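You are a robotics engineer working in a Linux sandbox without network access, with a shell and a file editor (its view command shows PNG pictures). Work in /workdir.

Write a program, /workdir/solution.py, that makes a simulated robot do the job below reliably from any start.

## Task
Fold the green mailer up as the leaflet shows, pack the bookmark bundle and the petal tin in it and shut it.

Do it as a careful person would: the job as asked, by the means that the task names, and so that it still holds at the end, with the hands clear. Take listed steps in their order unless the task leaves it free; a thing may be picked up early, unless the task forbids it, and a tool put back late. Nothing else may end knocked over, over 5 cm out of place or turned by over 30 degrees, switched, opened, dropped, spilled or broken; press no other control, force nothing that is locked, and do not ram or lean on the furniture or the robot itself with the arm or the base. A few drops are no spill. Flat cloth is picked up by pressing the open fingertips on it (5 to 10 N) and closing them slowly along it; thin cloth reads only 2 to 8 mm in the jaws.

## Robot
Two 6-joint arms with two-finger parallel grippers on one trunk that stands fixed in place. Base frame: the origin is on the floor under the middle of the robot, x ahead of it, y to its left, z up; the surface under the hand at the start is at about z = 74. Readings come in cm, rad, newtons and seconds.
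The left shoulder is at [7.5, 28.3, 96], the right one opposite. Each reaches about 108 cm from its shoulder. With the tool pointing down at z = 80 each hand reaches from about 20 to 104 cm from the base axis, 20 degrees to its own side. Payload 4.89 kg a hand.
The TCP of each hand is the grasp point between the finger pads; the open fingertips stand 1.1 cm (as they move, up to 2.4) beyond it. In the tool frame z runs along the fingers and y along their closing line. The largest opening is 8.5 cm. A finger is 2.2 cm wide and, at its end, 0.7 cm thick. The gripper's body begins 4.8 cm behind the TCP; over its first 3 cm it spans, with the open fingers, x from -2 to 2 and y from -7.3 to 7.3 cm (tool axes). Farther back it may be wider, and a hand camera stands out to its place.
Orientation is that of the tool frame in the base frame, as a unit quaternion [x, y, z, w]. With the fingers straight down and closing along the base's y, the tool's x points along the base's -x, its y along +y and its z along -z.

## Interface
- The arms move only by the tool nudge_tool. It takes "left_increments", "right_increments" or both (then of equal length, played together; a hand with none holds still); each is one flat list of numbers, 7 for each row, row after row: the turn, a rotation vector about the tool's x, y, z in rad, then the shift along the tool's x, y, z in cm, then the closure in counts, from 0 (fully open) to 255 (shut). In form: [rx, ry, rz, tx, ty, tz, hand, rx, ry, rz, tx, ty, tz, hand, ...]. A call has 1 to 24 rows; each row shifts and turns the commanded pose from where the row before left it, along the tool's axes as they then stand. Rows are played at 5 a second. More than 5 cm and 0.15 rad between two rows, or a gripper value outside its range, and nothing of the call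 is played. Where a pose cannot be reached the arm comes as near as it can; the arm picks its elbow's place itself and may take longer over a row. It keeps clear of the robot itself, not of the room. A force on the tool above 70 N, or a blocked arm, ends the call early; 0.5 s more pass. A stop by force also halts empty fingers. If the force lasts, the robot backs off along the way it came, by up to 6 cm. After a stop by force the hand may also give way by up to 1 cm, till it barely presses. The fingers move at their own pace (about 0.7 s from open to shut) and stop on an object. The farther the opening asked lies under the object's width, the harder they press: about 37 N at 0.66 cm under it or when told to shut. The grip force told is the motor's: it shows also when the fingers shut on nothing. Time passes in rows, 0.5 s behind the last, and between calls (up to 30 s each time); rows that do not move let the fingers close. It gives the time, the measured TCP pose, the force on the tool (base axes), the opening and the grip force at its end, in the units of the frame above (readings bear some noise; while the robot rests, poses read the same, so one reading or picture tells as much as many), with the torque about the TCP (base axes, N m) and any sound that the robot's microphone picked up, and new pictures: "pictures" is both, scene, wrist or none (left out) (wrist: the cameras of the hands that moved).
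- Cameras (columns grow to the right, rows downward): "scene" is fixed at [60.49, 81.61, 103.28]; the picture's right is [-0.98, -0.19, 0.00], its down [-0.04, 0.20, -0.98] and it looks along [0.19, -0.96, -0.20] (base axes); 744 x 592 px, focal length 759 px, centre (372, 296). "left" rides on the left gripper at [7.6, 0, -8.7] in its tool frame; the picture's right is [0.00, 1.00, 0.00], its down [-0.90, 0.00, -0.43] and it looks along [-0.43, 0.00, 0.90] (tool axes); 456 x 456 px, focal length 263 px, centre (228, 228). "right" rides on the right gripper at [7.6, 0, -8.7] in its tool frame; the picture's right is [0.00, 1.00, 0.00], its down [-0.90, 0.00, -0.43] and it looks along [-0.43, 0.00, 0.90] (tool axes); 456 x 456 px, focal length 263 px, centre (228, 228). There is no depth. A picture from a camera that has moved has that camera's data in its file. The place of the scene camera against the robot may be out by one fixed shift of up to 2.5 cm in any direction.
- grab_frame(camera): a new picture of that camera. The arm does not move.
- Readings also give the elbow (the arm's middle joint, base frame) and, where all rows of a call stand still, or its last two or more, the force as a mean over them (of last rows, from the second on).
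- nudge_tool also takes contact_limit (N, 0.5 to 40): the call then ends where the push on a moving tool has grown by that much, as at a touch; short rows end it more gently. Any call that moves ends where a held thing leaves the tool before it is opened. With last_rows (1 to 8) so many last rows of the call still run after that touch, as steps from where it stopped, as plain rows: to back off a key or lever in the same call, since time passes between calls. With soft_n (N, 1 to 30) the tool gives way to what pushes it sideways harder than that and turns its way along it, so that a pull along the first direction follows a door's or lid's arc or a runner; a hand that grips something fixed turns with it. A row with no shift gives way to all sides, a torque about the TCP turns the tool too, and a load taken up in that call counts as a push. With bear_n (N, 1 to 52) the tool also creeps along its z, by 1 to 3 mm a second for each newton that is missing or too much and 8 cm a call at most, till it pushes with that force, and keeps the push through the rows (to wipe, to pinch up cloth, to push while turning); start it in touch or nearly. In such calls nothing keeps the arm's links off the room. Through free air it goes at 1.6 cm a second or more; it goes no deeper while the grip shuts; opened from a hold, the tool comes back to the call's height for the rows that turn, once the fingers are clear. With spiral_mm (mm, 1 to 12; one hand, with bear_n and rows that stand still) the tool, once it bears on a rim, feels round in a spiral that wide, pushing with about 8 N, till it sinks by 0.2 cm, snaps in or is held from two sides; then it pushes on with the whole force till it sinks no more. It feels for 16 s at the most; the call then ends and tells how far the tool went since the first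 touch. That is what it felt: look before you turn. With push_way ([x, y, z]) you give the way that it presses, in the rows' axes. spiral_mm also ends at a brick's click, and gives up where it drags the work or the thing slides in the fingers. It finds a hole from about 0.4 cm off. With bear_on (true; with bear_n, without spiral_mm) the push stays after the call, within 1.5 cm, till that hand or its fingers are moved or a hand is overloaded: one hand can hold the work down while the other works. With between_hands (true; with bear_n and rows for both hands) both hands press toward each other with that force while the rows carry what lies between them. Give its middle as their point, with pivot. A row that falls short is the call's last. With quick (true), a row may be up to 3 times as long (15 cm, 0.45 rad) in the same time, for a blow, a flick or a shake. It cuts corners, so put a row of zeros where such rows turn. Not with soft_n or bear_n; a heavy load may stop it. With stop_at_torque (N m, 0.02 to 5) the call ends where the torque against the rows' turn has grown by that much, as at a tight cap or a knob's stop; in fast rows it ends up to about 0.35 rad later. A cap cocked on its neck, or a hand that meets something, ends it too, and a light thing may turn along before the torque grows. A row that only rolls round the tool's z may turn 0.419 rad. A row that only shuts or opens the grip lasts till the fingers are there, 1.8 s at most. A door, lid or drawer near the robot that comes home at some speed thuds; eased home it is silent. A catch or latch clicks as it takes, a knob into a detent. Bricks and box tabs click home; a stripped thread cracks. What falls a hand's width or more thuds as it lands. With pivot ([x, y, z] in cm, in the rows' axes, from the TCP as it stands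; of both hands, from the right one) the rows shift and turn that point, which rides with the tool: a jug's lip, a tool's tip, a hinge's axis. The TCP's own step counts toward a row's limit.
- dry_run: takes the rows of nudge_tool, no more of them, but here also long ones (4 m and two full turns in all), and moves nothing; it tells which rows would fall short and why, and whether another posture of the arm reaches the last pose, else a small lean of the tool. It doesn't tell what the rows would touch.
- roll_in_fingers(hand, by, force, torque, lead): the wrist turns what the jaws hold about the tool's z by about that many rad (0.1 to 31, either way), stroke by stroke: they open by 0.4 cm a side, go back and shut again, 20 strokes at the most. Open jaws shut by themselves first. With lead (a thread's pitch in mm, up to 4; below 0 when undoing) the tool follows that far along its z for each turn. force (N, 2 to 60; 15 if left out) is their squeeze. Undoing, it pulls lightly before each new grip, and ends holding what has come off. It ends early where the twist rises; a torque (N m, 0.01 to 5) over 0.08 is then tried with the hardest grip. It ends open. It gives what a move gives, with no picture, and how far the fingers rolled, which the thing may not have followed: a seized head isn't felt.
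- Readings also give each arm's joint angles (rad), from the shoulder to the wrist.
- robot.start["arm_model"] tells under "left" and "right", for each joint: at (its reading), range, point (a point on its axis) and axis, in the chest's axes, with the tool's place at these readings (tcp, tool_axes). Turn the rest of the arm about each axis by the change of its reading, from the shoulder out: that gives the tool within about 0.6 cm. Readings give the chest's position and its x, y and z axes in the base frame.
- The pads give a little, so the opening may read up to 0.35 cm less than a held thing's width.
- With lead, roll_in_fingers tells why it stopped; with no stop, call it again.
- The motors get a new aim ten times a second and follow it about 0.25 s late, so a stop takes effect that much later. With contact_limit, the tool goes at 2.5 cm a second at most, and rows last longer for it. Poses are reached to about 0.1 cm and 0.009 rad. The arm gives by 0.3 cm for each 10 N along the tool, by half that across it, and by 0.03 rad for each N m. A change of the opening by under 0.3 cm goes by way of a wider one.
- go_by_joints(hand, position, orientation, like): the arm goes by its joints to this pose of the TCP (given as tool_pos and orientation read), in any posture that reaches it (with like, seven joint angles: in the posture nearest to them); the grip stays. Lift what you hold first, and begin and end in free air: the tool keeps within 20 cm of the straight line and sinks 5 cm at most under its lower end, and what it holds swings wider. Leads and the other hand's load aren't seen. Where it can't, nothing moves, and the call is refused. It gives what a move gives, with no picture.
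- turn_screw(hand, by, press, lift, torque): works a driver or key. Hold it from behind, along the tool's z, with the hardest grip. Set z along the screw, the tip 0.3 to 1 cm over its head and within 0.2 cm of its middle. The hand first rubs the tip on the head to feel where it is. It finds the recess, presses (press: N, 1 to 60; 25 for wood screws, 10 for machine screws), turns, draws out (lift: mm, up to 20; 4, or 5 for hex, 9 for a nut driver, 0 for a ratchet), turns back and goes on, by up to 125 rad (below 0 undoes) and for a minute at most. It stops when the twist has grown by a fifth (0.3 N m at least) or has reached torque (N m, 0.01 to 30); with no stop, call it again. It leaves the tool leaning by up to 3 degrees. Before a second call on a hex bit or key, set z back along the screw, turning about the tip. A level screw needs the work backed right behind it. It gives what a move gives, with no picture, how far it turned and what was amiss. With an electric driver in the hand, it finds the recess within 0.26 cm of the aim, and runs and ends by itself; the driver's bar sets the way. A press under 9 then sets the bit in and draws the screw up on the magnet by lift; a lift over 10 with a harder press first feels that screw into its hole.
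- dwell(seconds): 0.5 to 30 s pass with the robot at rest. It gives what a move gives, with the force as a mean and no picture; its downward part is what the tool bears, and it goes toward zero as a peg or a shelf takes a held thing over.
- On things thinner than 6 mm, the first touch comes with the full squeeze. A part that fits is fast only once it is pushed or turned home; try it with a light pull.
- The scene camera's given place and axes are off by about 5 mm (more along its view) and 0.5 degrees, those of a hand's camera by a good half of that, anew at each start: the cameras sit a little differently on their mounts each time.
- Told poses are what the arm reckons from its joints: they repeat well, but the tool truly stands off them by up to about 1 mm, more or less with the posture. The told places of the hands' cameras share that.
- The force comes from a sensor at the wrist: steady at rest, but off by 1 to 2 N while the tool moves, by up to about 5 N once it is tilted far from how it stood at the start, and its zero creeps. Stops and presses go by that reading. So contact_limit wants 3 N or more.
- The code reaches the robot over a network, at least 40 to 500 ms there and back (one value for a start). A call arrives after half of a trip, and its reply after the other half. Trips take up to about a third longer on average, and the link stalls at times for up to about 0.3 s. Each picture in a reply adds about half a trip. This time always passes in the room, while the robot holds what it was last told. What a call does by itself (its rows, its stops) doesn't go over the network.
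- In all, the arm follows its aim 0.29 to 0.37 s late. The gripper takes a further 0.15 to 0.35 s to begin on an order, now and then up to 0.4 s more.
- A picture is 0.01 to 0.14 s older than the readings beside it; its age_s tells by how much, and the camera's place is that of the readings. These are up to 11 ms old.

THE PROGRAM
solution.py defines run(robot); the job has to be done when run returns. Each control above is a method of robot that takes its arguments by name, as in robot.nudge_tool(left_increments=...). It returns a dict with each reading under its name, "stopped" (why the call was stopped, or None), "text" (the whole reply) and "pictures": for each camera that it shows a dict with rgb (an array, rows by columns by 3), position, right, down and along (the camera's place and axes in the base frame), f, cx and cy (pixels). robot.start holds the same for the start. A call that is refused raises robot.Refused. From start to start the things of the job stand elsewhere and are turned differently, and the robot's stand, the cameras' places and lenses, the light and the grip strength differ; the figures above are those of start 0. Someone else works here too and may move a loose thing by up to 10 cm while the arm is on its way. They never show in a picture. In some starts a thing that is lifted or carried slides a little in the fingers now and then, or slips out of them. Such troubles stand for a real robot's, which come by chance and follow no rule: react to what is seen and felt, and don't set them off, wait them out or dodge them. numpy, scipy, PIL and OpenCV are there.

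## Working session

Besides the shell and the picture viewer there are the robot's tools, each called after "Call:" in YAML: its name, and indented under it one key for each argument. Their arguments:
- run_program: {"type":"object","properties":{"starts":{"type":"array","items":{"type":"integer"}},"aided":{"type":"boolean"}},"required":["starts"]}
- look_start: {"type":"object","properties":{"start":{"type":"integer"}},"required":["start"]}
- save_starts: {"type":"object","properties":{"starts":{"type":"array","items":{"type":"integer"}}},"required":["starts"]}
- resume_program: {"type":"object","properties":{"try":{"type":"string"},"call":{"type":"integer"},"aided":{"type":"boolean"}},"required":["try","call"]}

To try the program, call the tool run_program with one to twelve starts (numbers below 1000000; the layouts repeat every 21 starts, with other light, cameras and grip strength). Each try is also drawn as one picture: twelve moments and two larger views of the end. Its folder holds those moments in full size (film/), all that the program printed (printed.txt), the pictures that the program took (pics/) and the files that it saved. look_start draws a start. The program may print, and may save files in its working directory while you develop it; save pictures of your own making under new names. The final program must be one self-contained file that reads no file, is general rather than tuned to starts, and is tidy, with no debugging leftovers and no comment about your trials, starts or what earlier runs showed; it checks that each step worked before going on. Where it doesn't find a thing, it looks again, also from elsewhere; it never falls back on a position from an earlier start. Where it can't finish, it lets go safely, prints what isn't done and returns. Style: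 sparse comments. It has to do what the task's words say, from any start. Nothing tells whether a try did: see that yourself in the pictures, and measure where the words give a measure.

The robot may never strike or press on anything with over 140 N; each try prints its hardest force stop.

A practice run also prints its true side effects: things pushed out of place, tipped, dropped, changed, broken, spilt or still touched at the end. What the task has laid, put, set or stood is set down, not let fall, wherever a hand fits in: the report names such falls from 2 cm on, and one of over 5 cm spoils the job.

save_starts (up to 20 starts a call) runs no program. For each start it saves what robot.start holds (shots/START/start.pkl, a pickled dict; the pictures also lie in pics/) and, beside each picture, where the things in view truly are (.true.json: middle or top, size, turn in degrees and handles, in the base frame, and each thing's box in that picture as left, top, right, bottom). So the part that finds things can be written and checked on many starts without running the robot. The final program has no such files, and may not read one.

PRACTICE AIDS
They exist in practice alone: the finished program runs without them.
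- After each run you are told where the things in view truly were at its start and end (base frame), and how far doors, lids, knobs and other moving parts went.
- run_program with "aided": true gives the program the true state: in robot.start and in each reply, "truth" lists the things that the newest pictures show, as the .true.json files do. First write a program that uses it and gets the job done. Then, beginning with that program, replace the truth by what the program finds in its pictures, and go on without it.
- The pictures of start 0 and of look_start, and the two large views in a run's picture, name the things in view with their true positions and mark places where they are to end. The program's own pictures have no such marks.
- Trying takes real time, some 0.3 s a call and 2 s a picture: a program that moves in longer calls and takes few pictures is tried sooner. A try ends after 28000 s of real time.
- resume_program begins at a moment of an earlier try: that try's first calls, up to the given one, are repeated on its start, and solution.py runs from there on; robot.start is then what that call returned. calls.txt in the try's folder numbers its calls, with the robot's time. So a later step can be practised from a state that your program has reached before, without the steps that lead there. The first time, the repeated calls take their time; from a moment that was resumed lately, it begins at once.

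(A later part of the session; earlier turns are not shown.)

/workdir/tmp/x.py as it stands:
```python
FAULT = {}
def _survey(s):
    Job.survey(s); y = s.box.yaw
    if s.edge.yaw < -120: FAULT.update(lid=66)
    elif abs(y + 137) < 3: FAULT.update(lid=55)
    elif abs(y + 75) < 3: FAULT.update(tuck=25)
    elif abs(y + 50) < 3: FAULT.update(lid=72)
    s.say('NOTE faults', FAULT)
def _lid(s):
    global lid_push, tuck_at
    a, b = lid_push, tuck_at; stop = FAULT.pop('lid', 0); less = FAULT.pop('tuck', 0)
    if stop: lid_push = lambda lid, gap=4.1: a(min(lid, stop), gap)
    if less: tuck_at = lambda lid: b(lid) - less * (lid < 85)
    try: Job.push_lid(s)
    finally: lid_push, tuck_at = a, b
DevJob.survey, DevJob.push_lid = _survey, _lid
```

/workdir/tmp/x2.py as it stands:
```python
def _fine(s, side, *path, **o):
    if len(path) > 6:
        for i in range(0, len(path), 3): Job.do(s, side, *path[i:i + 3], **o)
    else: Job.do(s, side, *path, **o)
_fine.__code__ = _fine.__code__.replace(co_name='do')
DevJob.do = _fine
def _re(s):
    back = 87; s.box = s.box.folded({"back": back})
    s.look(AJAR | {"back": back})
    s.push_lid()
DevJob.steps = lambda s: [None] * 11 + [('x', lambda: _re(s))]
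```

```bash
cd /workdir/dev; wc -l p/*.py; cat p/job.py
```

```text
  245 p/core.py
  110 p/dev.py
  167 p/find.py
  604 p/job.py
  247 p/model.py
  170 p/moves.py
  301 p/ops0.py
 1844 total


SURVEY = [((72, 32), 0, 32, 56), ((88, 18), 0, 30, 48), ((80, 45), 50, 30, 48), ((52, 52), 60, 30, 48)]
BETWEEN_ARMS = vec(32, 6, 0)
OVERHANG_DEPTH, TURNING_DEPTH, WORK_DEPTH = 5.5, 15.0, 9.5
CARD, WALL = 0.32, 0.94
AJAR = {"lid": 40, "tuck": 52}


def latched(side):
    return {(name, side): 89.7 for name in ("outer", "top", "inner", "front ear", "back ear")}


class Job:
    def __init__(self, robot):
        self.arms = Arms(robot)
        self.mounts = {side: np.zeros(6) for side in NAME}
        self.box = self.edge = self.extent = self.near = self.far = self.bracing = None
        self.fast, self.brace_slack = {}, 0.0
        self.bundle = Thing("bookmark bundle", 13.0, 4.5, 1.7, 3.9)
        self.tin = Thing("petal tin", 5.2, 5.2, 1.9, 0.0)

    def steps(self):
        return [
            ("find the mailer and the things to pack", self.survey),
            ("make room for folding", self.make_room),
            ("bring the mailer to the table's edge", self.bring_blank),
            ("raise the front wall", self.raise_front),
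            ("raise the back wall", self.raise_back),
            ("turn the ears in", self.turn_ears),
            ("roll the side walls over the ears", self.roll_sides),
            ("pack the bookmark bundle", lambda: self.pack(self.bundle, CARD)),
            ("pack the petal tin", lambda: self.pack(self.tin, CARD + self.bundle.height)),
            ("fold the lid's wings and tuck flap", self.fold_lid_flaps),
            ("shut the lid", self.shut_lid),
        ]

    def insist(self, done, action, failure, tries=3):
        """Repeats an action, which ends with a look at the mailer, till it has worked."""
        for _ in range(tries):
            if done():
                return
            try:
                action()
            except Setback:
                self.let_go()
                self.look()
        if not done():
            raise Trouble(failure)

    # Moving

    def work(self, paths, **options):
        self.arms.move({side: [self.box.pose(pose, side) for pose in path] for side, path in paths.items()}, **options)

    def do(self, side, *path, **options):
        self.work({side: path}, **options)

    def press(self, side, pose, newtons):
        self.do(side, pose.raised(5), pose.raised(1))
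        self.do(side, pose.raised(-newtons / STIFFNESS), speed=2.5)

    def check_grip(self, side, thickness):
        if not thickness - 0.2 < self.arms.gap(side) < thickness + 0.4:
            raise Setback("the grip missed")

    def let_go(self):
        free = {side: self.arms.measured(side, min(self.arms.gap(side) + 2.5, FULL)) for side in NAME}
        self.arms.play({side: [pose, pose, pose, pose.backed(8)] for side, pose in free.items()}, speed=10)

    def travel(self, goals):
        """Takes hands to poses high above the table, rising first."""
        paths = {}
        for side, goal in goals.items():
            aim = self.arms.aim[side]
            paths[side] = [aim.raised(max(0, TABLE + 18 - aim.p[2])), goal]
        self.arms.move(paths, speed=22, swing=0.145)

    def rest(self, *sides):
        self.travel({side: self.bench().pose(Pose(vec(40, -23, 24), attitude(-90)), side) for side in sides})

    def within_reach(self, side, pose):
        """The table may end at a wall, which the right forearm has to stay off."""
        wall = max(self.extent[1], self.edge.local(shoulder(RIGHT))[0] + 16)
        return spare_reach(side, pose) > 0 and (side == LEFT or self.edge.local(pose.wrist)[0] + 19 < wall)

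    def work_place(self, depth, yaw=None):
        """A place between the arms, that far inside the table's edge; square to the edge if no yaw is given."""
        lateral = self.edge.local(BETWEEN_ARMS)[0]
        return Place(*self.edge.point(vec(lateral, depth, 0))[:2], self.edge.yaw if yaw is None else yaw)

    def bench(self, share=1.2):
        """Where to fold. At a slanting table, the mailer turns its side to the arm that has farther to reach."""
        turned = -share * wrap(self.edge.yaw + 90)
        return self.work_place(WORK_DEPTH + 0.03 * abs(turned), self.edge.yaw + turned)

    def share_out_work(self):
        slant = wrap(self.edge.yaw + 90)
        self.near, self.far = (RIGHT, LEFT) if slant < -15 else (LEFT, RIGHT)
        self.bracing = LEFT if slant > 15 else RIGHT

    # Looking

    def views(self, poses):
        self.travel(poses)
        return [View(self.arms.robot.grab_frame(camera=NAME[side])["pictures"][NAME[side]], self.mounts[side])
                for side in poses]

    def survey_views(self):
        for (x, y), inward, lean, distance in SURVEY:
            yield self.views({side: viewpoint(vec(x, -y * side, TABLE), 180 - inward * side, lean, distance)
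                              for side in NAME})

    def search(self, find):
        return next(filter(None, map(find, self.survey_views())), None)

    def sight(self, side, target, *angle_and_distance):
        """A viewpoint, swung toward home as far as the arm needs."""
        pose, axis = viewpoint(target, *angle_and_distance), way(homeward(side, target) + 90)
        poses = [pose.turned(turn(axis, swing), target) for swing in range(0, 41, 5)]
        return next((pose for pose in poses if self.within_reach(side, pose)), poses[-1])

    def views_of_box(self, sides, distance):
        target = self.box.point(vec(0, 3, 3))
        return self.views({side: self.sight(side, target, 180 + 45 * side, 32, distance) for side in sides})

    def look(self, expected=None, sides=NAME, distance=42):
        expected = expected or {}
        self.box = self.box.folded(expected)
        for farther in (0, 0, 10):
            views = self.views_of_box(sides, distance + farther)
            box = measure(self.box, views, expected, self.fast)
            if confirmed(box, views, share=0.45):
                moved, self.box = np.linalg.norm(box.o - self.box.o), box
                if moved < 4:
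                    return views
        raise Trouble("the mailer can't be made out")

    def look_at_blank(self):
        self.box = find_blank(self.views_of_box(NAME, 50)) or self.search(find_blank)
        if not self.box:
            raise Trouble("the mailer is out of sight")

    def survey(self):
        views = []
        for more in self.survey_views():
            views += more
            self.box = find_blank(views)
            self.edge, self.extent = self.box and find_table_edge(views, self.box) or (None, None)
            for thing in (self.bundle, self.tin):
                thing.place = thing.place or find_thing(thing, more)
            if self.edge and self.bundle.place and self.tin.place:
                return self.share_out_work()
        raise Trouble("not everything is in sight")

    def calibrate(self):
        """Finds how the cameras sit on the hands, from views all round the flat blank."""
        views = []
        for side in NAME:
            self.rest(-side)
            for bearing, lean in ((-90 * side, 6), (180, 12), (90 * side, 6)):
                views += self.views({side: self.sight(side, self.box.point(HUB), bearing, lean, 37)})
        self.box = fit(self.box, views, dict(x=2, y=2, yaw=5), list(self.mounts.values()))
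        self.rest(LEFT)

    # Handling the things to pack

    def spot(self, thing):
        """Finds the thing from close by, searching the table where it has gone. Gives the nearer hand."""
        for _ in range(4):
            top = thing.place.point(thing.height * UP)
            side = nearer_hand(top)
            self.rest(-side)
            place = find_thing(thing, self.views({side: self.sight(side, top, homeward(side, top), 5, 26, FULL)}))
            if place and np.linalg.norm(place.o - thing.place.o) < 4:
                thing.place = place
                return side
            thing.place = place or self.search(lambda views: find_thing(thing, views)) or thing.place
        raise Trouble(f"the {thing.name} is out of sight")

    def draw_near(self, thing, side, home, shift):
        """Drags the thing under fingertips that lean toward home."""
        along = thing.place.M[:, 0]
        top = thing.place.point(thing.height * UP) + along * (along @ way(home)) * (thing.length - thing.width) / 2
        start = touching(top + 0.5 * way(home), -UP, attitude(home, 38, home), 1.0)
        self.arms.play({side: [start.moved(5 * UP + 2 * way(home)), start.raised(1.2)]})
        self.arms.play({side: [start.raised(-0.5)]}, speed=2, contact_limit=4)
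        start = self.arms.aim[side].raised(-0.15)
        self.arms.play({side: [start, start.moved(shift), start.moved(shift + 5 * UP)]}, speed=6)
        thing.place = Place(*(thing.place.o + shift)[:2], thing.place.yaw)

    def pick(self, thing):
        """Grips the thing from straight above and gives the hand that holds it."""
        for _ in range(6):
            side, place = self.spot(thing), thing.place
            home = homeward(side, place.o)
            camera = home if thing.round else min(place.yaw, place.yaw + 180, key=lambda yaw: abs(wrap(yaw - home)))
            grip = touching(place.point(0.6 * UP), -UP, attitude(camera), thing.width).opened(FULL)
            inward = unit(self.bench().point(20 * side * X) - place.o)
            short = next((k for k in range(20) if self.within_reach(side, grip.moved(k * inward + 6 * UP))), 20)
            if short:
                self.draw_near(thing, side, home, (short + 2) * inward)
                continue
            self.arms.move({side: [grip.raised(4)]})
            if not self.arms.play({side: [grip]}, contact_limit=6):
                self.arms.play({side: [grip.opened(0)]})
                if abs(self.arms.gap(side) - thing.width) < 0.6:
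                    return side
            free = self.arms.aim[side].opened(FULL)
            self.arms.move({side: [free, free.raised(5)]})
        raise Trouble(f"the {thing.name} can't be gripped")

    def carry(self, thing, side, *path):
        """Sets the held thing down at the end of the path; or back where it was, if it meets something too high."""
        path = [self.arms.aim[side], *path]
        for way_there in (path, path[::-1]):
            self.arms.play({side: way_there[1:-1]}, speed=14)
            if self.arms.gap(side) > 1:
                self.arms.play({side: [way_there[-1].raised(-1)]}, speed=2.5, contact_limit=4)
            if self.arms.gap(side) < 1 or self.arms.measured(side).p[2] < way_there[-1].p[2] + 1:
                break
        free = self.arms.measured(side, thing.width + 0.8)
        thing.place = Place(*free.p[:2], thing.place.yaw)
        self.arms.move({side: [free, free, free.raised(9)]}, speed=10)

    def room_at(self, points, side):
        """How far points lie from all that the mailer and the hands will sweep over, on that side of the bench."""
        x, y, _ = np.moveaxis(self.bench().local(points), -1, 0)
        room = [off_blank(place.local(points)) for place in self.route()]
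        room += [np.hypot(x, y) - 28, np.hypot(np.maximum(side * x - 32, 0), y) - 3, side * x - 14]
        return np.min(room, axis=0)

    def in_the_way(self, thing):
        return self.room_at(thing.place.point(thing.rim), nearer_hand(thing.place.o)).min() < 1.5

    def set_aside(self, thing, other):
        side = self.pick(thing)
        grip, rim = self.arms.aim[side], thing.place.point(thing.rim) - thing.place.o
        spots = self.edge.point(grid(np.arange(self.extent[0], self.extent[1]), np.arange(32), 0)).reshape(-1, 3)
        on_table = self.edge.local(spots[:, None] + rim).min(axis=1)[:, :2] > (self.extent[0] + 2, 3)
        spots = spots[on_table.all(axis=1) & (np.linalg.norm(spots - other.place.o, axis=1) > 16)]
        spots = spots[self.room_at(spots[:, None] + rim, side).min(axis=1) > 3]
        ends = [grip.moved(spot - thing.place.o) for spot in spots]
        ends = [end for end in ends if self.within_reach(side, end.raised(16))] or [grip]
        end = min(ends, key=lambda end: np.linalg.norm(end.p - grip.p))
        self.carry(thing, side, grip.raised(1.2), end.raised(1.2), end)

    def make_room(self):
        for thing, other in itertools.permutations((self.bundle, self.tin)):
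            for _ in range(4):
                if self.in_the_way(thing):
                    self.set_aside(thing, other)
                    self.spot(thing)
            if self.in_the_way(thing):
                raise Trouble(f"no room for the {thing.name}")

    # Sliding the flat blank

    def route(self):
        """The blank's way to the table's edge. A long turn is made close to the edge, clear of what stands behind."""
        goal = self.work_place(OVERHANG_DEPTH)
        stops, swing = [self.box, goal], wrap(goal.yaw - self.box.yaw)
        if abs(swing) > 50:
            hub, yaws = self.work_place(TURNING_DEPTH).o, (self.box.yaw, goal.yaw - 40 * np.sign(swing))
            stops[1:1] = [Place(*(hub - turn(UP, yaw) @ HUB)[:2], yaw) for yaw in yaws]
        return [self.box] + [place for a, b in zip(stops, stops[1:]) for place in a.toward(b, HUB)[1:]]

    def followed(self, route, fingers):
        """The part of the route that these fingers can follow. Leaning ones would climb the card pushing outward."""
        farthest = dict.fromkeys(NAME, np.inf)
        for i, place in enumerate(route):
            tips = {side: in_notch(side, place, *finger) for side, finger in fingers.items()}
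            if abs(wrap(azimuth(tips[LEFT].p - tips[RIGHT].p) - 90)) > 80:
                return route[:i]
            for side, tip in tips.items():
                distance = -spare_reach(side, tip)
                outward = fingers[side][-1] and distance > farthest[side] + 1
                if outward or not self.within_reach(side, tip.raised(8)) or self.edge.local(tip.p)[1] < -5:
                    return route[:i]
                farthest[side] = min(farthest[side], distance)
        return route

    def slide_blank(self):
        """Cages the blank between two fingers that press lightly on the table, and slides it as far as they can."""
        def paths(places, lift=0.0, **options):
            return {side: [in_notch(side, place, *finger, **options).raised(lift - depth[side]) for place in places]
                    for side, finger in fingers.items()}

        route, depth = self.route(), dict.fromkeys(NAME, 0.14)
        pairs = cages(np.sign(wrap(route[-1].yaw - route[0].yaw)) or 1)
        choices = [{RIGHT: (*right, leaning == RIGHT), LEFT: (*left, leaning == LEFT)}
                   for leaning in (None, RIGHT, LEFT) for right, left in pairs]
        fingers = max(choices, key=lambda fingers: len(self.followed(route, fingers)))
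        route = self.followed(route, fingers)
        if len(route) < 2:
            raise Trouble("the mailer is out of reach")
        self.travel({side: path[0] for side, path in paths(route[:1], 8, clear=1.2).items()})
< truncated lines 307-309 >
...r=1.2), speed=2)
        for side in NAME:
            depth[side] += np.clip((3 + free[side] - self.arms.force(side)[2]) / STIFFNESS, -0.08, 0.12)
        self.arms.move(paths(route[:1] * 2 + route), speed=8)
        self.arms.move(paths(route[-1:], 4, clear=1.2), speed=10)
        self.box = self.box.moved_to(route[-1])

    def lies_at(self, goal, across, deep, degrees):
        lateral, depth, _ = goal.local(self.box.o)
        return abs(lateral) < across and abs(depth) < deep and abs(wrap(self.box.yaw - goal.yaw)) < degrees

    def at_the_edge(self):
        return self.lies_at(self.work_place(OVERHANG_DEPTH), 3, 1.8, 10)

    def bring_blank(self):
        for _ in range(10):
            self.look_at_blank()
            if self.at_the_edge():
                return self.calibrate()
            try:
                self.slide_blank()
            except Setback:
                self.let_go()
        raise Trouble("the mailer doesn't follow the fingers")

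    # Folding the box

    def folded(self, name, degrees):
        return self.box.folds[name] >= degrees

    def push_front(self):
        if not self.at_the_edge():
            self.bring_blank()
        hold, start = base_press(), front_push(-28)
        self.work({self.near: [hold.raised(8)], self.far: [start.moved(vec(0, -5, 12))]})
        self.press(self.near, hold, 20)
        self.do(self.far, start.moved(-5 * Y), start, speed=10)
        self.do(self.far, *sweep(front_push, -28, 140), *[front_push(140)] * 2)
        self.do(self.far, *sweep(front_push, 140, 60, 12), front_push(60).moved(vec(4, -4, 8)))
        self.do(self.near, hold.raised(6), speed=10)
        self.look({"front": 72})

    def raise_front(self):
        self.insist(lambda: self.folded("front", 50), self.push_front, "the front wall stays down")

    def tow(self, goal):
        """Slides the mailer by its front wall."""
        def pull():
            angle = self.box.folds["front"] - 3
            self.rest(self.far)
            self.travel({self.near: self.box.pose(tow_grip(angle, 3.4).backed(9).raised(6), self.near)})
            self.do(self.near, tow_grip(angle, 3.4).backed(9), tow_grip(angle, 3.4), tow_grip(angle, 0), speed=10)
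            self.check_grip(self.near, CARD)
            path = [place.pose(tow_grip(angle, 0), self.near) for place in self.box.toward(goal)]
            self.arms.move({self.near: path}, speed=10)
            self.box = self.box.moved_to(goal)
            self.do(self.near, tow_grip(angle, 3.4), tow_grip(angle, 3.4).backed(9), speed=10)
            self.look({"front": angle})

        self.insist(lambda: self.lies_at(goal, 2.5, 2, 7), pull, "the mailer can't be slid")

    def push_back(self):
        overhang = azimuth(shoulder(self.far) - self.bench().o) + 23 * self.far
        self.tow(self.work_place(WORK_DEPTH - 0.5, overhang - 90))
        start, end = back_push(-6), back_push(100)
        leans = [pose.raised(-1.1) for pose in sweep(rolling_press, 15, 48, 5)]
        self.rest(self.far)
        self.work({self.near: [rolling_press(15).raised(12)], self.far: [start.moved(vec(0, 5, 14))]})
        self.press(self.near, rolling_press(15), 22)
        self.work({self.far: [start.moved(4 * Y), start], self.near: leans}, speed=12)
        self.do(self.far, *sweep(back_push, 0, 138, 5.5))
        self.do(self.far, *sweep(back_push, 138, 100), end.moved(8 * Y), end.moved(vec(0, 14, 12)))
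        self.do(self.near, *leans[::-1], rolling_press(10).raised(-1.1))
        self.do(self.near, rolling_press(10).raised(12), speed=10)
        self.look({"back": 64, "front": 58})

    def raise_back(self):
        self.insist(lambda: self.folded("back", 48), self.push_back, "the back wall stays down")

    def square_up(self, **options):
        self.tow(self.bench(**options))
        self.rest(RIGHT, LEFT)

    def grab_front(self, side, angle):
        self.do(side, front_grip(angle, 5).backed(9))
        self.do(side, front_grip(angle, 5), front_grip(angle, 0), speed=10)
        self.check_grip(side, CARD)

    def drop_front(self, side, angle):
        self.do(side, front_grip(angle, 0), front_grip(angle, 3.5), front_grip(angle, 3.5).backed(9), speed=10)

    def push_ears(self, side):
        self.square_up()
        self.grab_front(-side, self.box.folds["front"])
        self.do(-side, front_grip(82, 0).raised(-0.6), speed=5)
        for name, push, back in (("back ear", back_ear_push, 12), ("front ear", front_ear_push, 8)):
            if not self.folded((name, side), 76):
                self.do(side, push(-35).backed(back), push(-35))
                self.do(side, *sweep(push, -35, 165, 9.6))
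                self.do(side, *sweep(push, 165, 68, 14), push(68).backed(back))
        self.drop_front(-side, 75)
        self.look({("back ear", side): 85, ("front ear", side): 85, "front": 73, "back": 58})

    def turn_ears(self):
        for side in (self.near, self.far):
            self.insist(lambda: self.folded(("back ear", side), 76) and self.folded(("front ear", side), 76),
                        lambda: self.push_ears(side), "an ear stays out")

    def square_walls(self, side):
        """Sets both walls just short of upright, and leaves the other hand holding its side's ears together."""
        def braced(angle, roll):
            return brace(angle, roll).moved(self.brace_slack * Y)

        self.grab_front(-side, self.box.folds["front"])
        self.work({side: [braced(50, 19).backed(9).raised(8), braced(50, 19).backed(9)],
                   -side: [front_grip(92, 0).raised(-0.5)]})
        self.do(side, *sweep(lambda angle: braced(angle, 19), 50, 87, 6), speed=10)
        free = self.arms.force(side)[2]
        for depth in (0.3, 0.6, 0.85, 1.1, 1.35):
            self.do(side, *[braced(87, 12).raised(-depth)] * 2, swing=0.05, speed=3)
            if self.arms.force(side)[2] > free + 9:
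                break
        self.do(-side, front_grip(92, 0), front_grip(92, 3), front_grip(92, 3).backed(9), speed=10)
        self.do(-side, ear_grip(2.6).backed(9))
        self.do(-side, ear_grip(2.6).raised(0.8), ear_grip(2.6), speed=8)
        self.do(-side, *[ear_grip(0)] * 2)
        self.do(-side, ear_grip(0).raised(-0.6), speed=3)
        self.do(side, braced(82, 20), braced(82, 20).backed(9), braced(82, 20).backed(9).raised(8), speed=10)
        self.check_grip(-side, CARD)
        self.grab_front(side, 92)
        self.do(side, *[front_grip(86, 0)] * 3, swing=0.04)
        self.drop_front(side, 86)
        self.look({"front": 86, "back": 87, ("back ear", -side): 90, ("front ear", -side): 90}, [side], 32)
        if self.folded("back", 78):
            self.brace_slack += 0.05 * (self.box.folds["back"] - 86.5)
        if not all(81.5 < self.box.folds[name] < 90 for name in ("front", "back")):
            raise Setback("the walls aren't upright")

    def lift_flap(self, side, hold, pivot):
        """The holding hand tilts the mailer so that a finger gets under the flat side flap and raises it."""
        under = Pose(vec(20.3, -0.5, 0.65), attitude(-90, 45, 0))
        tilted = hold.turned(turn(Y, np.degrees(3.8 / (21.5 + pivot))), pivot * X)
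        self.do(side, under.moved(vec(4, -4, 20)))
        self.work({side: [under.moved(vec(4, 0, 10)), under.moved(4 * X)], -side: [tilted]})
        self.do(side, under, speed=10)
        self.do(-side, hold.raised(-0.5), speed=5, swing=0.04)
        self.do(side, *sweep(flap_push, 15, 92, 6))

    def seat_tabs(self, side):
        """Squeezes the rolled wall lightly and strokes down it, which draws its tabs into their slots."""
        clamp = roll_push(180).opened(WALL - 0.32)
        for lift in (0, 0.3, 0.6):
            self.do(side, *[clamp.opened(0).raised(lift)] * 3)
            if self.arms.gap(side) < WALL + 0.15:
                self.do(side, clamp, clamp)
                self.do(side, clamp.raised(-1.7), speed=1.5)
                self.do(side, *[clamp.raised(-1).opened(2)] * 2)
                return

    def roll_side(self, side, hold, pivot):
        """Rolls a side wall in till its tabs click, and presses it home. The other hand holds the mailer."""
        start, clicks = 70 if self.folded(("outer", side), 25) else 5, self.arms.clicks
        if start == 5:
            self.lift_flap(side, hold, pivot)
        else:
            self.do(side, roll_push(start).moved(vec(10, -4, 10)), roll_push(start).moved(vec(10, 0, 0.5)))
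        for unrolling in ([], sweep(roll_push, 165, 120), sweep(roll_push, 165, 120)):
            self.do(side, *unrolling, *sweep(roll_push, 120 if unrolling else start, 180, 6.5))
            self.seat_tabs(side)
            if self.arms.clicks > clicks:
                break
        self.do(side, roll_push(180).opened(2).backed(7), speed=10)
        self.press(side, top_press(), 30)
        self.do(side, *[top_press().raised(-30 / STIFFNESS)] * 5, top_press().raised(5), speed=10)

    def rolled(self, side):
        return self.folded(("outer", side), 82) and self.box.folds["top", side] + self.box.folds["inner", side] > 165

    def latch_side(self, side, hold, pivot):
        clicks = self.arms.clicks
        for _ in range(3):
            self.roll_side(side, hold, pivot)
            if self.arms.clicks > clicks:
                return
            self.look(latched(side), [side], 32)
            if self.rolled(side):
                return

    def roll_first(self, side):
        self.square_up(share=0.4)
        self.square_walls(side)
        self.latch_side(side, ear_grip(0), 21.5)
        self.do(-side, ear_grip(0), ear_grip(2), ear_grip(2), ear_grip(2).backed(9), speed=10)
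        self.look(latched(side) | {("front ear", -side): 85, ("back ear", -side): 85})

    def roll_second(self, side):
        self.square_up()
        self.grab_wall(-side)
        self.latch_side(side, wall_grip(0), 9.47)
        self.drop_wall(-side)
        self.look(latched(side))

    def roll_sides(self):
        for side, roll in ((self.bracing, self.roll_first), (-self.bracing, self.roll_second)):
            self.insist(lambda: self.rolled(side), lambda: roll(side), f"the {NAME[side]} wall doesn't latch", 5)
            self.box, self.fast = self.box.folded(latched(side)), self.fast | latched(side)

    # Packing

    def pack(self, thing, height):
        R = attitude(-90) if thing.round else attitude(0, 5, -90)
        inside = touching(vec(0, -0.1, height + 0.6), -UP, R, thing.width).opened(0)
        above = inside.raised(8.5 - height)
        for _ in range(4):
            self.tow(self.bench())
            side = self.pick(thing)
            beside = above.moved(vec(20, -3, 0))
            path = [beside.raised(-6), beside, above.moved(-1.5 * Y), above, inside]
            self.carry(thing, side, self.arms.aim[side].raised(1.2), *[self.box.pose(pose, side) for pose in path])
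            self.arms.move({side: [self.arms.aim[side].moved(self.box.M @ vec(4 * side, -8, 6))]})
            place = find_thing(thing, self.look(), TABLE + height)
            if place and (np.abs(self.box.local(place.point(thing.rim))[:, :2]) < (8.8, 5.9)).all():
                return
        raise Trouble(f"the {thing.name} doesn't get in")

    # Shutting

    def grab_wall(self, side):
        self.do(side, wall_grip(2.8).backed(8))
        self.do(side, wall_grip(2.8), wall_grip(0), wall_grip(0).raised(-0.4), speed=10)
        self.check_grip(side, WALL)

    def drop_wall(self, side):
        self.do(side, wall_grip(0), wall_grip(2.8), wall_grip(2.8), wall_grip(2.8).backed(8), speed=10)

    def push_wing(self, side):
        R, t = self.box.frames()["lid"]
        lean = (self.box.local(R @ (PANELS["lid"].corners[0] + 6 * Y) + t) - LID_HINGE - 6 * lid_axes(-3)[0]) * Y
        start = wing_push(-25).moved(lean)
        self.do(side, start.moved(vec(5, -8, 4)), start.moved(vec(5, 0, 2)), start)
        self.do(side, *[pose.moved(lean) for pose in sweep(wing_push, -25, 175, 7)])
        self.do(side, *[pose.moved(lean) for pose in sweep(wing_push, 175, 75, 12)], wing_push(75).moved(vec(3, -8, 2)))

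    def bend_tuck(self):
        angle = self.box.folds["tuck"]
        start, end = tuck_grip(angle, 3.5), tuck_grip(50, 3)
        self.do(self.near, start.moved(vec(8, -9, 3)), start.moved(vec(5, -4, 6)), start.backed(6))
        self.do(self.near, start, start.opened(0), start.opened(0), speed=10)
        self.check_grip(self.near, CARD)
        self.do(self.near, *sweep(tuck_grip, angle, 82, 5.2))
        self.do(self.near, *sweep(tuck_grip, 82, 50, 7), end, end, end.backed(7), end.backed(7).raised(8))

    def push_lid_flaps(self):
        self.square_up()
        self.grab_wall(self.near)
        if not self.folded(("wing", self.far), 78):
            self.push_wing(self.far)
        self.grab_wall(self.far)
        self.drop_wall(self.near)
        if not self.folded(("wing", self.near), 78):
            self.push_wing(self.near)
        if not self.folded("tuck", 28):
            self.bend_tuck()
        self.drop_wall(self.far)
        self.look({("wing", self.far): 87, ("wing", self.near): 88, "tuck": 41, "lid": 0})

    def fold_lid_flaps(self):
        self.insist(lambda: all(self.folded(("wing", side), 78) for side in NAME) and self.folded("tuck", 28),
                    self.push_lid_flaps, "a flap of the lid stays out")

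    def push_lid(self):
        back, tuck = self.box.folds["back"], self.box.folds["tuck"]
        lid = self.box.folds["lid"] + back - 90
        shift, shut = Y * (5.65 + 5.8 * cos(back) - LID_HINGE[1]), {"lid": 179 - back, "tuck": 85}
        if lid < 18:
            bending = sweep(lambda angle: tuck_push(angle, lid), tuck - 12, tuck_at(lid))
        else:  # A lid that has sprung back is limp, and the push on its tuck drives the back wall out.
            lid, bending, shift = SPRUNG_LID, tuck_rebend(), 0.65 * Y
        bending, closing = ([pose.moved(shift) for pose in path] for path in (bending, sweep(lid_push, lid, 90, 2.7)))
        self.rest(self.far)
        self.press(self.far, wall_press(), 32)
        self.do(self.near, bending[0].raised(6), bending[0])
        self.do(self.near, *bending, speed=8)
        self.box = self.box.folded(AJAR)
        self.do(self.near, *closing, speed=8)
        self.do(self.near, closing[-1].raised(8), speed=10)
        self.do(self.far, wall_press().raised(8), speed=10)
        views = self.look(shut)
        if stands_out(self.box.folded(shut), views):
            self.look(AJAR | {"back": back})

    def shut_lid(self):
        self.insist(lambda: self.folded("lid", 166 - self.box.folds["back"]), self.push_lid, "the lid stays open")


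def run(robot):
    job = Job(robot)
    steps = job.steps()
    for i, (_, step) in enumerate(steps):
        try:
            step()
        except (Trouble, robot.Refused) as trouble:
            job.let_go()
            print(f"Gave up: {trouble}. Not done: {'; '.join(what for what, _ in steps[i:])}.")
            return
```

```bash
cd /workdir/dev; cat p/moves.py; cat tmp/x.py; echo ------; cat tmp/x2.py; cat mk
```

```text
FRONT_HINGE, BACK_HINGE, LID_HINGE = vec(0, -5.65, HALF), vec(0, 5.65, HALF), vec(0, 5.95, 5.94)
LID_LENGTH, SPRUNG_LID = 10.92, 52
HUB = vec(0, 4.7, 0)


def sweep(pose_at, start, end, step=8.0):
    return [pose_at(a) for a in np.linspace(start, end, int(abs(end - start) / step) + 2)]


def notch(x, y, slope=0.0):
    """An inner corner of the blank's outline, and the outward normals of its two edges."""
    return vec(x, y, 0), np.array([np.sign(x) * X, unit(vec(np.sign(x) * slope, np.sign(y), 0)), UP])


def cages(sense):
    """Pairs of opposite notches in which two fingers can turn the blank in that sense."""
    pairs = [(notch(14.2 * sense, -5.77), notch(-14.2 * sense, 5.77))]
    pairs += [(notch(14.2 * s, -5.77), notch(-8.25 * s, 21.72, 0.36)) for s in (1, -1)]
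    return pairs + [pair[::-1] for pair in pairs]


def in_notch(side, place, corner, normals, leaning, clear=0.15):
    """Shut fingers that stand on the table in a notch: upright, or leaning toward their shoulder."""
    home = azimuth(shoulder(side) - place.point(corner))
    R = attitude(home, 30 * leaning, home)
    size = np.abs(normals @ turn(UP, home - place.yaw)) @ vec(0.35 if leaning else 1.1, 0.55, 0)
    spot = place.point(corner + np.linalg.solve(normals, size + vec(clear, clear, 0)))
    return Pose(spot + leaning * (0.17 * way(home) - 1.1 * R[:, 0]), R)


# The poses below are the right hand's, in the mailer's frame. The left hand's are their mirror images.

def on_panel(hinge, out, up, angle, r, R):
    """Fingertips behind a panel that has swung from out toward up, r from its hinge."""
    along, push = out * cos(angle) + up * sin(angle), up * cos(angle) - out * sin(angle)
    return touching(hinge + r * along - HALF * push, push, R)


def base_press():
    return touching(vec(0, 2.5, 2 * HALF), -UP, attitude(0, 30, 30))


def front_push(angle):
    R = attitude(-90, ramp(angle, (0, 140), (45, 20)), -90)
    return on_panel(FRONT_HINGE + 3 * X, -Y, UP, angle, ramp(angle, (0, 140), (5.2, 4.0)), R)


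def tow_grip(angle, gap):
    return Pose(FRONT_HINGE + 1.5 * UP, attitude(180), gap).turned(turn(X, 90 - angle), FRONT_HINGE)


def front_grip(angle, gap):
    return Pose(FRONT_HINGE + vec(4.3, 0, 2.0), attitude(0, 25, 0), gap).turned(turn(X, 90 - angle), FRONT_HINGE)


def rolling_press(lean):
    spot = vec(0, -2.4, 2 * HALF)
    return Pose(spot + Y, attitude(-90)).turned(turn(X, lean), spot)


def back_push(angle):
    R = attitude(90, ramp(angle, (10, 50, 90, 138), (45, 65, 50, 30)), 90)
    return on_panel(BACK_HINGE, Y, UP, angle, ramp(angle, (55, 105), (21.0, 8.5)), R)


def back_ear_push(angle):
    wall = ramp(angle, (0, 40, 100, 160), (72, 77, 72, 59))
    R = attitude(0, ramp(angle, (40, 160), (42, 20)), ramp(angle, (0, 50, 160), (12, 0, -70)))
    hinge = BACK_HINGE + vec(9, 1.5 * cos(wall), 1.5 * sin(wall))
    return on_panel(hinge, X, vec(0, -sin(wall), cos(wall)), angle, 3.5, R)


def front_ear_push(angle, wall=82):
    hinge = FRONT_HINGE + vec(9, -2 * cos(wall), 2 * sin(wall))
    return on_panel(hinge, X, vec(0, sin(wall), cos(wall)), angle, 3.3, attitude(-90, 90 - wall, -90))


def ear_grip(gap):
    return Pose(vec(9.08, 0.95, 0.82), attitude(-90, 28, -90), gap)


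def brace(angle, roll):
    """The open hand lies on its side with one finger behind the back wall and the other over the base."""
    R = turn(X, -roll) @ attitude(180, 77, 0)
    corner = R @ vec(-1.1, FULL / 2, reach_of_fingers(FULL))
    return Pose(vec(7.9, 5.76, 3.3) - corner, R, FULL).turned(turn(X, angle - 87), BACK_HINGE)


def flap_push(angle):
    R = turn(X, ramp(angle, (20, 70), (0, 9))) @ attitude(-90, 45, 0)
    return on_panel(vec(9.32, -0.5, HALF), X, UP, angle, 11.0, R)


def roll_push(angle):
    """The inner finger rolls the inner wall over the ears while the outer one stays behind the outer wall."""
    top, lean = min(0.8 * angle, 90), ramp(angle, (45, 90, 135, 170), (45, 25, 10, 0))
    R = attitude(-90, lean, 0)
    along, push = vec(-sin(angle), 0, cos(angle)), vec(-cos(angle), 0, -sin(angle))
    across = vec(cos(lean), 0, -sin(lean))
    lead = max(0, *(-(thick * across + back * R[:, 2]) @ push for thick, back in ((0.6, 0.05), (1.2, 0.7))))
    edge = vec(9.32 - 0.67 * sin(top), -0.5, 5.96 + 0.67 * cos(top)) + 4.4 * along - (HALF + lead) * push
    gap = max(0.0, (9.47 + ramp(angle, (135, 180), (0.3, 0)) - edge[0]) / cos(lean))
    return Pose(edge + across * gap / 2 - R[:, 2] * reach_of_fingers(gap), turn(X, 9) @ R, gap)


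def top_press():
    return touching(vec(8.8, -0.5, 6.11), -UP, roll_push(180).R)


def wall_grip(gap):
    return Pose(vec(8.98, -2.5, 2.2), attitude(-90, 18, -90), gap)


def wall_press():
    R = attitude(0, 15, 0)
    return Pose(vec(9.47, -2.5, 6.15) + 0.5 * R[:, 0], R)


def lid_axes(angle):
    return vec(0, -sin(angle), cos(angle)), vec(0, -cos(angle), -sin(angle))


LID_END = LID_HINGE + LID_LENGTH * lid_axes(-3)[0]


def wing_push(angle):
    along, inward = lid_axes(-3)
    R = attitude(-90, 25, ramp(angle, (0, 60, 170), (15, 0, -80)))
    return on_panel(LID_HINGE + 8.2 * X + 5.8 * along, X, inward, angle, 3.7, R)


def tuck_grip(angle, gap=0.0):
    return Pose(LID_END + X + 2 * UP, attitude(0, 20, 0), gap).turned(turn(X, angle - 3), LID_END)


def tuck_at(lid):
    return ramp(lid, (0, 55, 66, 74, 90), (105, 108, 108, 100, 90))


def lid_push(lid, gap=4.1):
    """One finger leads the lid down while the other keeps the tuck bent in."""
    tuck, lean = tuck_at(lid), ramp(lid, (20, 55, 63, 74, 90), (0, 22, 22, 10, 0))
    down, behind = lid_axes(lid + tuck)
    drop = (HALF * cos(tuck) - HALF + gap * cos(lid - lean)) / sin(tuck)
    front = LID_HINGE + 2 * X + LID_LENGTH * lid_axes(lid)[0] + drop * down - HALF * behind
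    R = attitude(0, lean, -90)
    return Pose(front + vec(0, cos(lean), sin(lean)) * gap / 2 - R[:, 2] * reach_of_fingers(gap), R, gap)


def tuck_push(angle, lid):
    """The front finger bends the tuck in till the hand stands ready to lead the lid down."""
    end, crease = lid_push(lid), LID_HINGE + LID_LENGTH * lid_axes(lid)[0]
    tip = end.p + end.R[:, 1] * (end.gap / 2 + 0.3)
    return end.moved(crease + turn(X, angle - tuck_at(lid)) @ (tip - crease) - tip)


def astride(tuck, reach):
    """One fingertip rests on the half-shut lid and the other on the tuck, that far from its crease."""
    (along, inward), R = lid_axes(SPRUNG_LID), attitude(0, ramp(tuck, (35, 75, 108), (-7, 9, 20)), -90)
    front = LID_HINGE + 2 * X + LID_LENGTH * along + reach * lid_axes(SPRUNG_LID + tuck)[0]
    gap = ((front - LID_HINGE) @ inward + HALF) / (R[:, 1] @ inward)
    return Pose(front - R[:, 1] * gap / 2 - R[:, 2] * reach_of_fingers(gap), R, gap)


def tuck_rebend():
    """Bends the tuck in once more, on a lid that has sprung back half way."""
    press = sweep(lambda angle: astride(angle, ramp(angle, (60, 108), (4.3, 3.45))), 30, tuck_at(SPRUNG_LID), 6)
    return [astride(30, 7.5).raised(5), astride(30, 7.5), press[0], *press]
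------
#!/bin/bash
# mk "OPT updates" [run ck]   (mk final = no dev part)
cd /workdir; : > solution.py
for p in core model find moves job; do cat dev/p/$p.py >> solution.py; done
if [ "$1" != final ]; then
cat dev/p/dev.py >> solution.py; echo "OPT.update($1)" >> solution.py
if [ -n "$2" ]; then f=$(ls runs/$2*/ck_$3.json); echo "CK = json.loads('''$(cat $f)''')" >> solution.py; python3 -c "import json;print('resume','$(basename $(dirname $f))',json.load(open('$f'))['n'])"; fi
[ -n "$EXTRA" ] && cat $EXTRA >> solution.py
fi
python3 -m py_compile solution.pycat: tmp/x.py: No such file or directory
cat: tmp/x2.py: No such file or directory
```

```bash
cd /workdir; cat tmp/x.py; echo ------; cat tmp/x2.py; echo -----; cat dev/p/core.py
```

```text
FAULT = {}
def _survey(s):
    Job.survey(s); y = s.box.yaw
    if s.edge.yaw < -120: FAULT.update(lid=66)
    elif abs(y + 137) < 3: FAULT.update(lid=55)
    elif abs(y + 75) < 3: FAULT.update(tuck=25)
    elif abs(y + 50) < 3: FAULT.update(lid=72)
    s.say('NOTE faults', FAULT)
def _lid(s):
    global lid_push, tuck_at
    a, b = lid_push, tuck_at; stop = FAULT.pop('lid', 0); less = FAULT.pop('tuck', 0)
    if stop: lid_push = lambda lid, gap=4.1: a(min(lid, stop), gap)
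    if less: tuck_at = lambda lid: b(lid) - less * (lid < 85)
    try: Job.push_lid(s)
    finally: lid_push, tuck_at = a, b
DevJob.survey, DevJob.push_lid = _survey, _lid
------
def _fine(s, side, *path, **o):
    if len(path) > 6:
        for i in range(0, len(path), 3): Job.do(s, side, *path[i:i + 3], **o)
    else: Job.do(s, side, *path, **o)
_fine.__code__ = _fine.__code__.replace(co_name='do')
DevJob.do = _fine
def _re(s):
    back = 87; s.box = s.box.folded({"back": back})
    s.look(AJAR | {"back": back})
    s.push_lid()
DevJob.steps = lambda s: [None] * 11 + [('x', lambda: _re(s))]
-----
"""Folds the green mailer, packs it and shuts it. Lengths are in cm, angles in degrees."""
import itertools
import re

import cv2
import numpy as np
from scipy import ndimage
from scipy.spatial.transform import Rotation

TABLE = 74.0
TIP = 2.4
FULL = 8.53
STIFFNESS = 20.0
RIGHT, LEFT = 1, -1
NAME = {RIGHT: "right", LEFT: "left"}
X, Y, UP = np.eye(3)
HALF = 0.15
GREEN, PINK = 0.06, 0.12


class Trouble(Exception):
    pass


class Setback(Trouble):
    pass


def vec(*values):
    return np.array(values, float)


def unit(v):
    return v / np.linalg.norm(v)


def cos(degrees):
    return np.cos(np.radians(degrees))


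def sin(degrees):
    return np.sin(np.radians(degrees))


def wrap(degrees):
    return (degrees + 180) % 360 - 180


def ramp(x, xs, ys):
    return float(np.interp(x, xs, ys))


def way(azimuth):
    return np.stack([cos(azimuth), sin(azimuth), 0 * azimuth], axis=-1)


def azimuth(v):
    return np.degrees(np.arctan2(v[1], v[0]))


def turn(axis, degrees):
    return Rotation.from_rotvec(np.asarray(axis, float) * np.radians(degrees)).as_matrix()


def attitude(camera, lean=0.0, toward=0.0):
    """Fingers down, the hand's camera on the given side, the wrist leaning toward an azimuth."""
    return turn(way(toward + 90), lean) @ turn(UP, camera) @ np.diag([1.0, -1.0, -1.0])


def reach_of_fingers(gap):
    """How far the fingertips stand behind their place when shut."""
    return np.sqrt(5.715 ** 2 - (gap / 2 - 0.55) ** 2) - 5.69


class Pose:
    """Where the ends of the shut fingers are, the tool's axes, and the opening."""

    def __init__(self, p, R, gap=0.0):
        self.p, self.R, self.gap = np.asarray(p, float), R, gap

    @property
    def tcp(self):
        return self.p - TIP * self.R[:, 2]

    @property
    def wrist(self):
        return self.p - 26.6 * self.R[:, 2]

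    def moved(self, shift):
        return Pose(self.p + shift, self.R, self.gap)

    def raised(self, height):
        return self.moved(UP * height)

    def backed(self, length):
        return self.moved(-length * self.R[:, 2])

    def opened(self, gap):
        return Pose(self.p, self.R, gap)

    def turned(self, R, about):
        return Pose(about + R @ (self.p - about), R @ self.R, self.gap)


def touching(point, push, R, gap=0.0):
    """The pose in which the fingertips, pushing along push, just touch a face at point."""
    n = R.T @ unit(push)
    ahead = reach_of_fingers(gap)
    corners = [vec(x, y * (gap / 2 + thick), ahead - back)
               for x in (-1, 1) for y in (-1, 1) for thick, back in ((0.6, 0.05), (1.2, 0.7))]
    lead = max(c @ n for c in corners)
    return Pose(point - lead * unit(push), R, gap)


def shoulder(side):
    return vec(6, -42 * side, 96)


def nearer_hand(point):
    return min(NAME, key=lambda side: np.linalg.norm(point - shoulder(side)))


def homeward(side, point):
    """The azimuth from a point to where that hand has most room."""
    return azimuth(vec(40, -20 * side, 0) - point)


def spare_reach(side, pose):
    return 89 - np.linalg.norm(pose.wrist - shoulder(side))


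def viewpoint(target, bearing, lean, distance, gap=0.0):
    """The pose in which the hand's camera sees the target from that side and distance."""
    R = attitude(bearing, lean, bearing)
    return Pose(target - R @ (distance * vec(-0.12, 0, 1) + vec(7.6, 0, -8.7 - TIP)), R, gap)


class Place:
    """A frame on the table. The mailer's has x to its right side and y to its lid."""

    def __init__(self, x, y, yaw):
        self.o, self.yaw, self.M = vec(x, y, TABLE), yaw, turn(UP, yaw)

    def point(self, p):
        return self.o + np.asarray(p, float) @ self.M.T

    def local(self, p):
        return (p - self.o) @ self.M

    def pose(self, pose, side):
        """A pose of this frame in the base frame; mirrored for the left side."""
        mirror = np.diag([side, 1.0, 1.0])
        return Pose(self.point(mirror @ pose.p), self.M @ mirror @ pose.R @ np.diag([1.0, side, 1.0]), pose.gap)

    def toward(self, goal, about=np.zeros(3)):
        """The places on the way to goal, turning about a point of this frame."""
        start, shift, swing = self.point(about), goal.point(about) - self.point(about), wrap(goal.yaw - self.yaw)
        places = []
        for t in np.linspace(0, 1, int(max(np.linalg.norm(shift) / 2, abs(swing) / 5)) + 2):
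            yaw = self.yaw + t * swing
            places.append(Place(*(start + t * shift - turn(UP, yaw) @ about)[:2], yaw))
        return places


class Arms:
    def __init__(self, robot):
        self.robot, self.now, self.clicks, self.left_over = robot, robot.start, 0, {}
        self.aim = {side: self.measured(side, FULL) for side in NAME}

    def read(self, side, what):
        return np.array(self.now[f"{NAME[side]}_{what}"], float)

    def measured(self, side, gap=None):
        R = Rotation.from_quat(self.read(side, "orientation")).as_matrix()
        return Pose(self.read(side, "tool_pos") + TIP * R[:, 2], R, self.gap(side) if gap is None else gap)

    def gap(self, side):
        return float(self.read(side, "finger_gap"))

    def force(self, side):
        return self.read(side, "wrist_force")

    @staticmethod
    def lean_and_heading(side, pose):
        """The heading is counted so that the wrist's last joint never has to pass its stop."""
        up = -pose.R[:, 2]
        axis = np.cross(UP, up)
        lean = axis / max(np.linalg.norm(axis), 1e-9) * np.arccos(np.clip(up[2], -1, 1))
        heading = azimuth(Rotation.from_rotvec(-lean).apply(pose.R[:, 0]))
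        out = pose.wrist - shoulder(side)
        middle = azimuth(out) - side * np.degrees(np.arcsin(13.3 / max(np.hypot(*out[:2]), 20))) + 180
        return lean, middle + wrap(heading - middle)

    def steps(self, side, path, stride, swing):
        out, a = [], self.aim[side]
        for b in path:
            (lean_a, head_a), (lean_b, head_b) = self.lean_and_heading(side, a), self.lean_and_heading(side, b)
            if abs(wrap(head_b - head_a)) < 20:
                head_b = head_a + wrap(head_b - head_a)
            leaning, turning = np.linalg.norm(lean_b - lean_a), np.radians(abs(head_b - head_a))
            coupling = max(np.linalg.norm(lean_a), np.linalg.norm(lean_b))
            angle = np.sqrt(leaning ** 2 + turning ** 2 + coupling * leaning * turning)
            n = max(1, int(np.ceil(max(np.linalg.norm(b.p - a.p) / stride, angle / swing) - 1e-6)))
            for t in np.arange(1, n + 1) / n:
                R = Rotation.from_rotvec(lean_a + t * (lean_b - lean_a)).as_matrix()
                out.append(Pose(a.p + t * (b.p - a.p), R @ attitude(head_a + t * (head_b - head_a)), b.gap))
            a = b
        return out

    def rows(self, side, steps):
        out, a = [], self.aim[side]
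        for b in steps:
            out += [*Rotation.from_matrix(a.R.T @ b.R).as_rotvec(), *(a.R.T @ (b.tcp - a.tcp)),
                    round(255 * np.clip(1 - b.gap / FULL, 0, 1))]
            a = b
        return [float(v) for v in out]

    def play(self, paths, speed=18.0, swing=0.12, **options):
        """Moves the hands along their paths together. Gives why it was stopped, if it was."""
        plan = {side: self.steps(side, path, speed / 5, swing) for side, path in paths.items()}
        n = max(map(len, plan.values()))
        plan = {side: steps + steps[-1:] * (n - len(steps)) for side, steps in plan.items()}
        for i in range(0, n, 24):
            part = {side: steps[i:i + 24] for side, steps in plan.items()}
            rows = {f"{NAME[side]}_increments": self.rows(side, steps) for side, steps in part.items()}
            self.now = self.robot.nudge_tool(**rows, **options)
            self.clicks += self.now["text"].count("click")
            why = self.now["stopped"] or "out of reach" in self.now["text"] and "out of reach"
            if why:
                row = min(i + int(next(iter(re.findall(r"row (\d+)", why)), 1)), n)
                self.left_over = {side: plan[side][row - 1:] if side in plan else [self.aim[side]] for side in NAME}
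                self.aim = {side: self.measured(side, path[0].gap) for side, path in self.left_over.items()}
                return why
            self.aim.update({side: steps[-1] for side, steps in part.items()})
        return None

    def move(self, paths, **options):
        """Like play, where nothing should stop the hands. It goes on where card springs out of the fingers."""
        for _ in range(4):
            why, paths = self.play(paths, **options), self.left_over
            if not why:
                return
            if "left the tool" not in why:
                break
        raise Setback(why)
```

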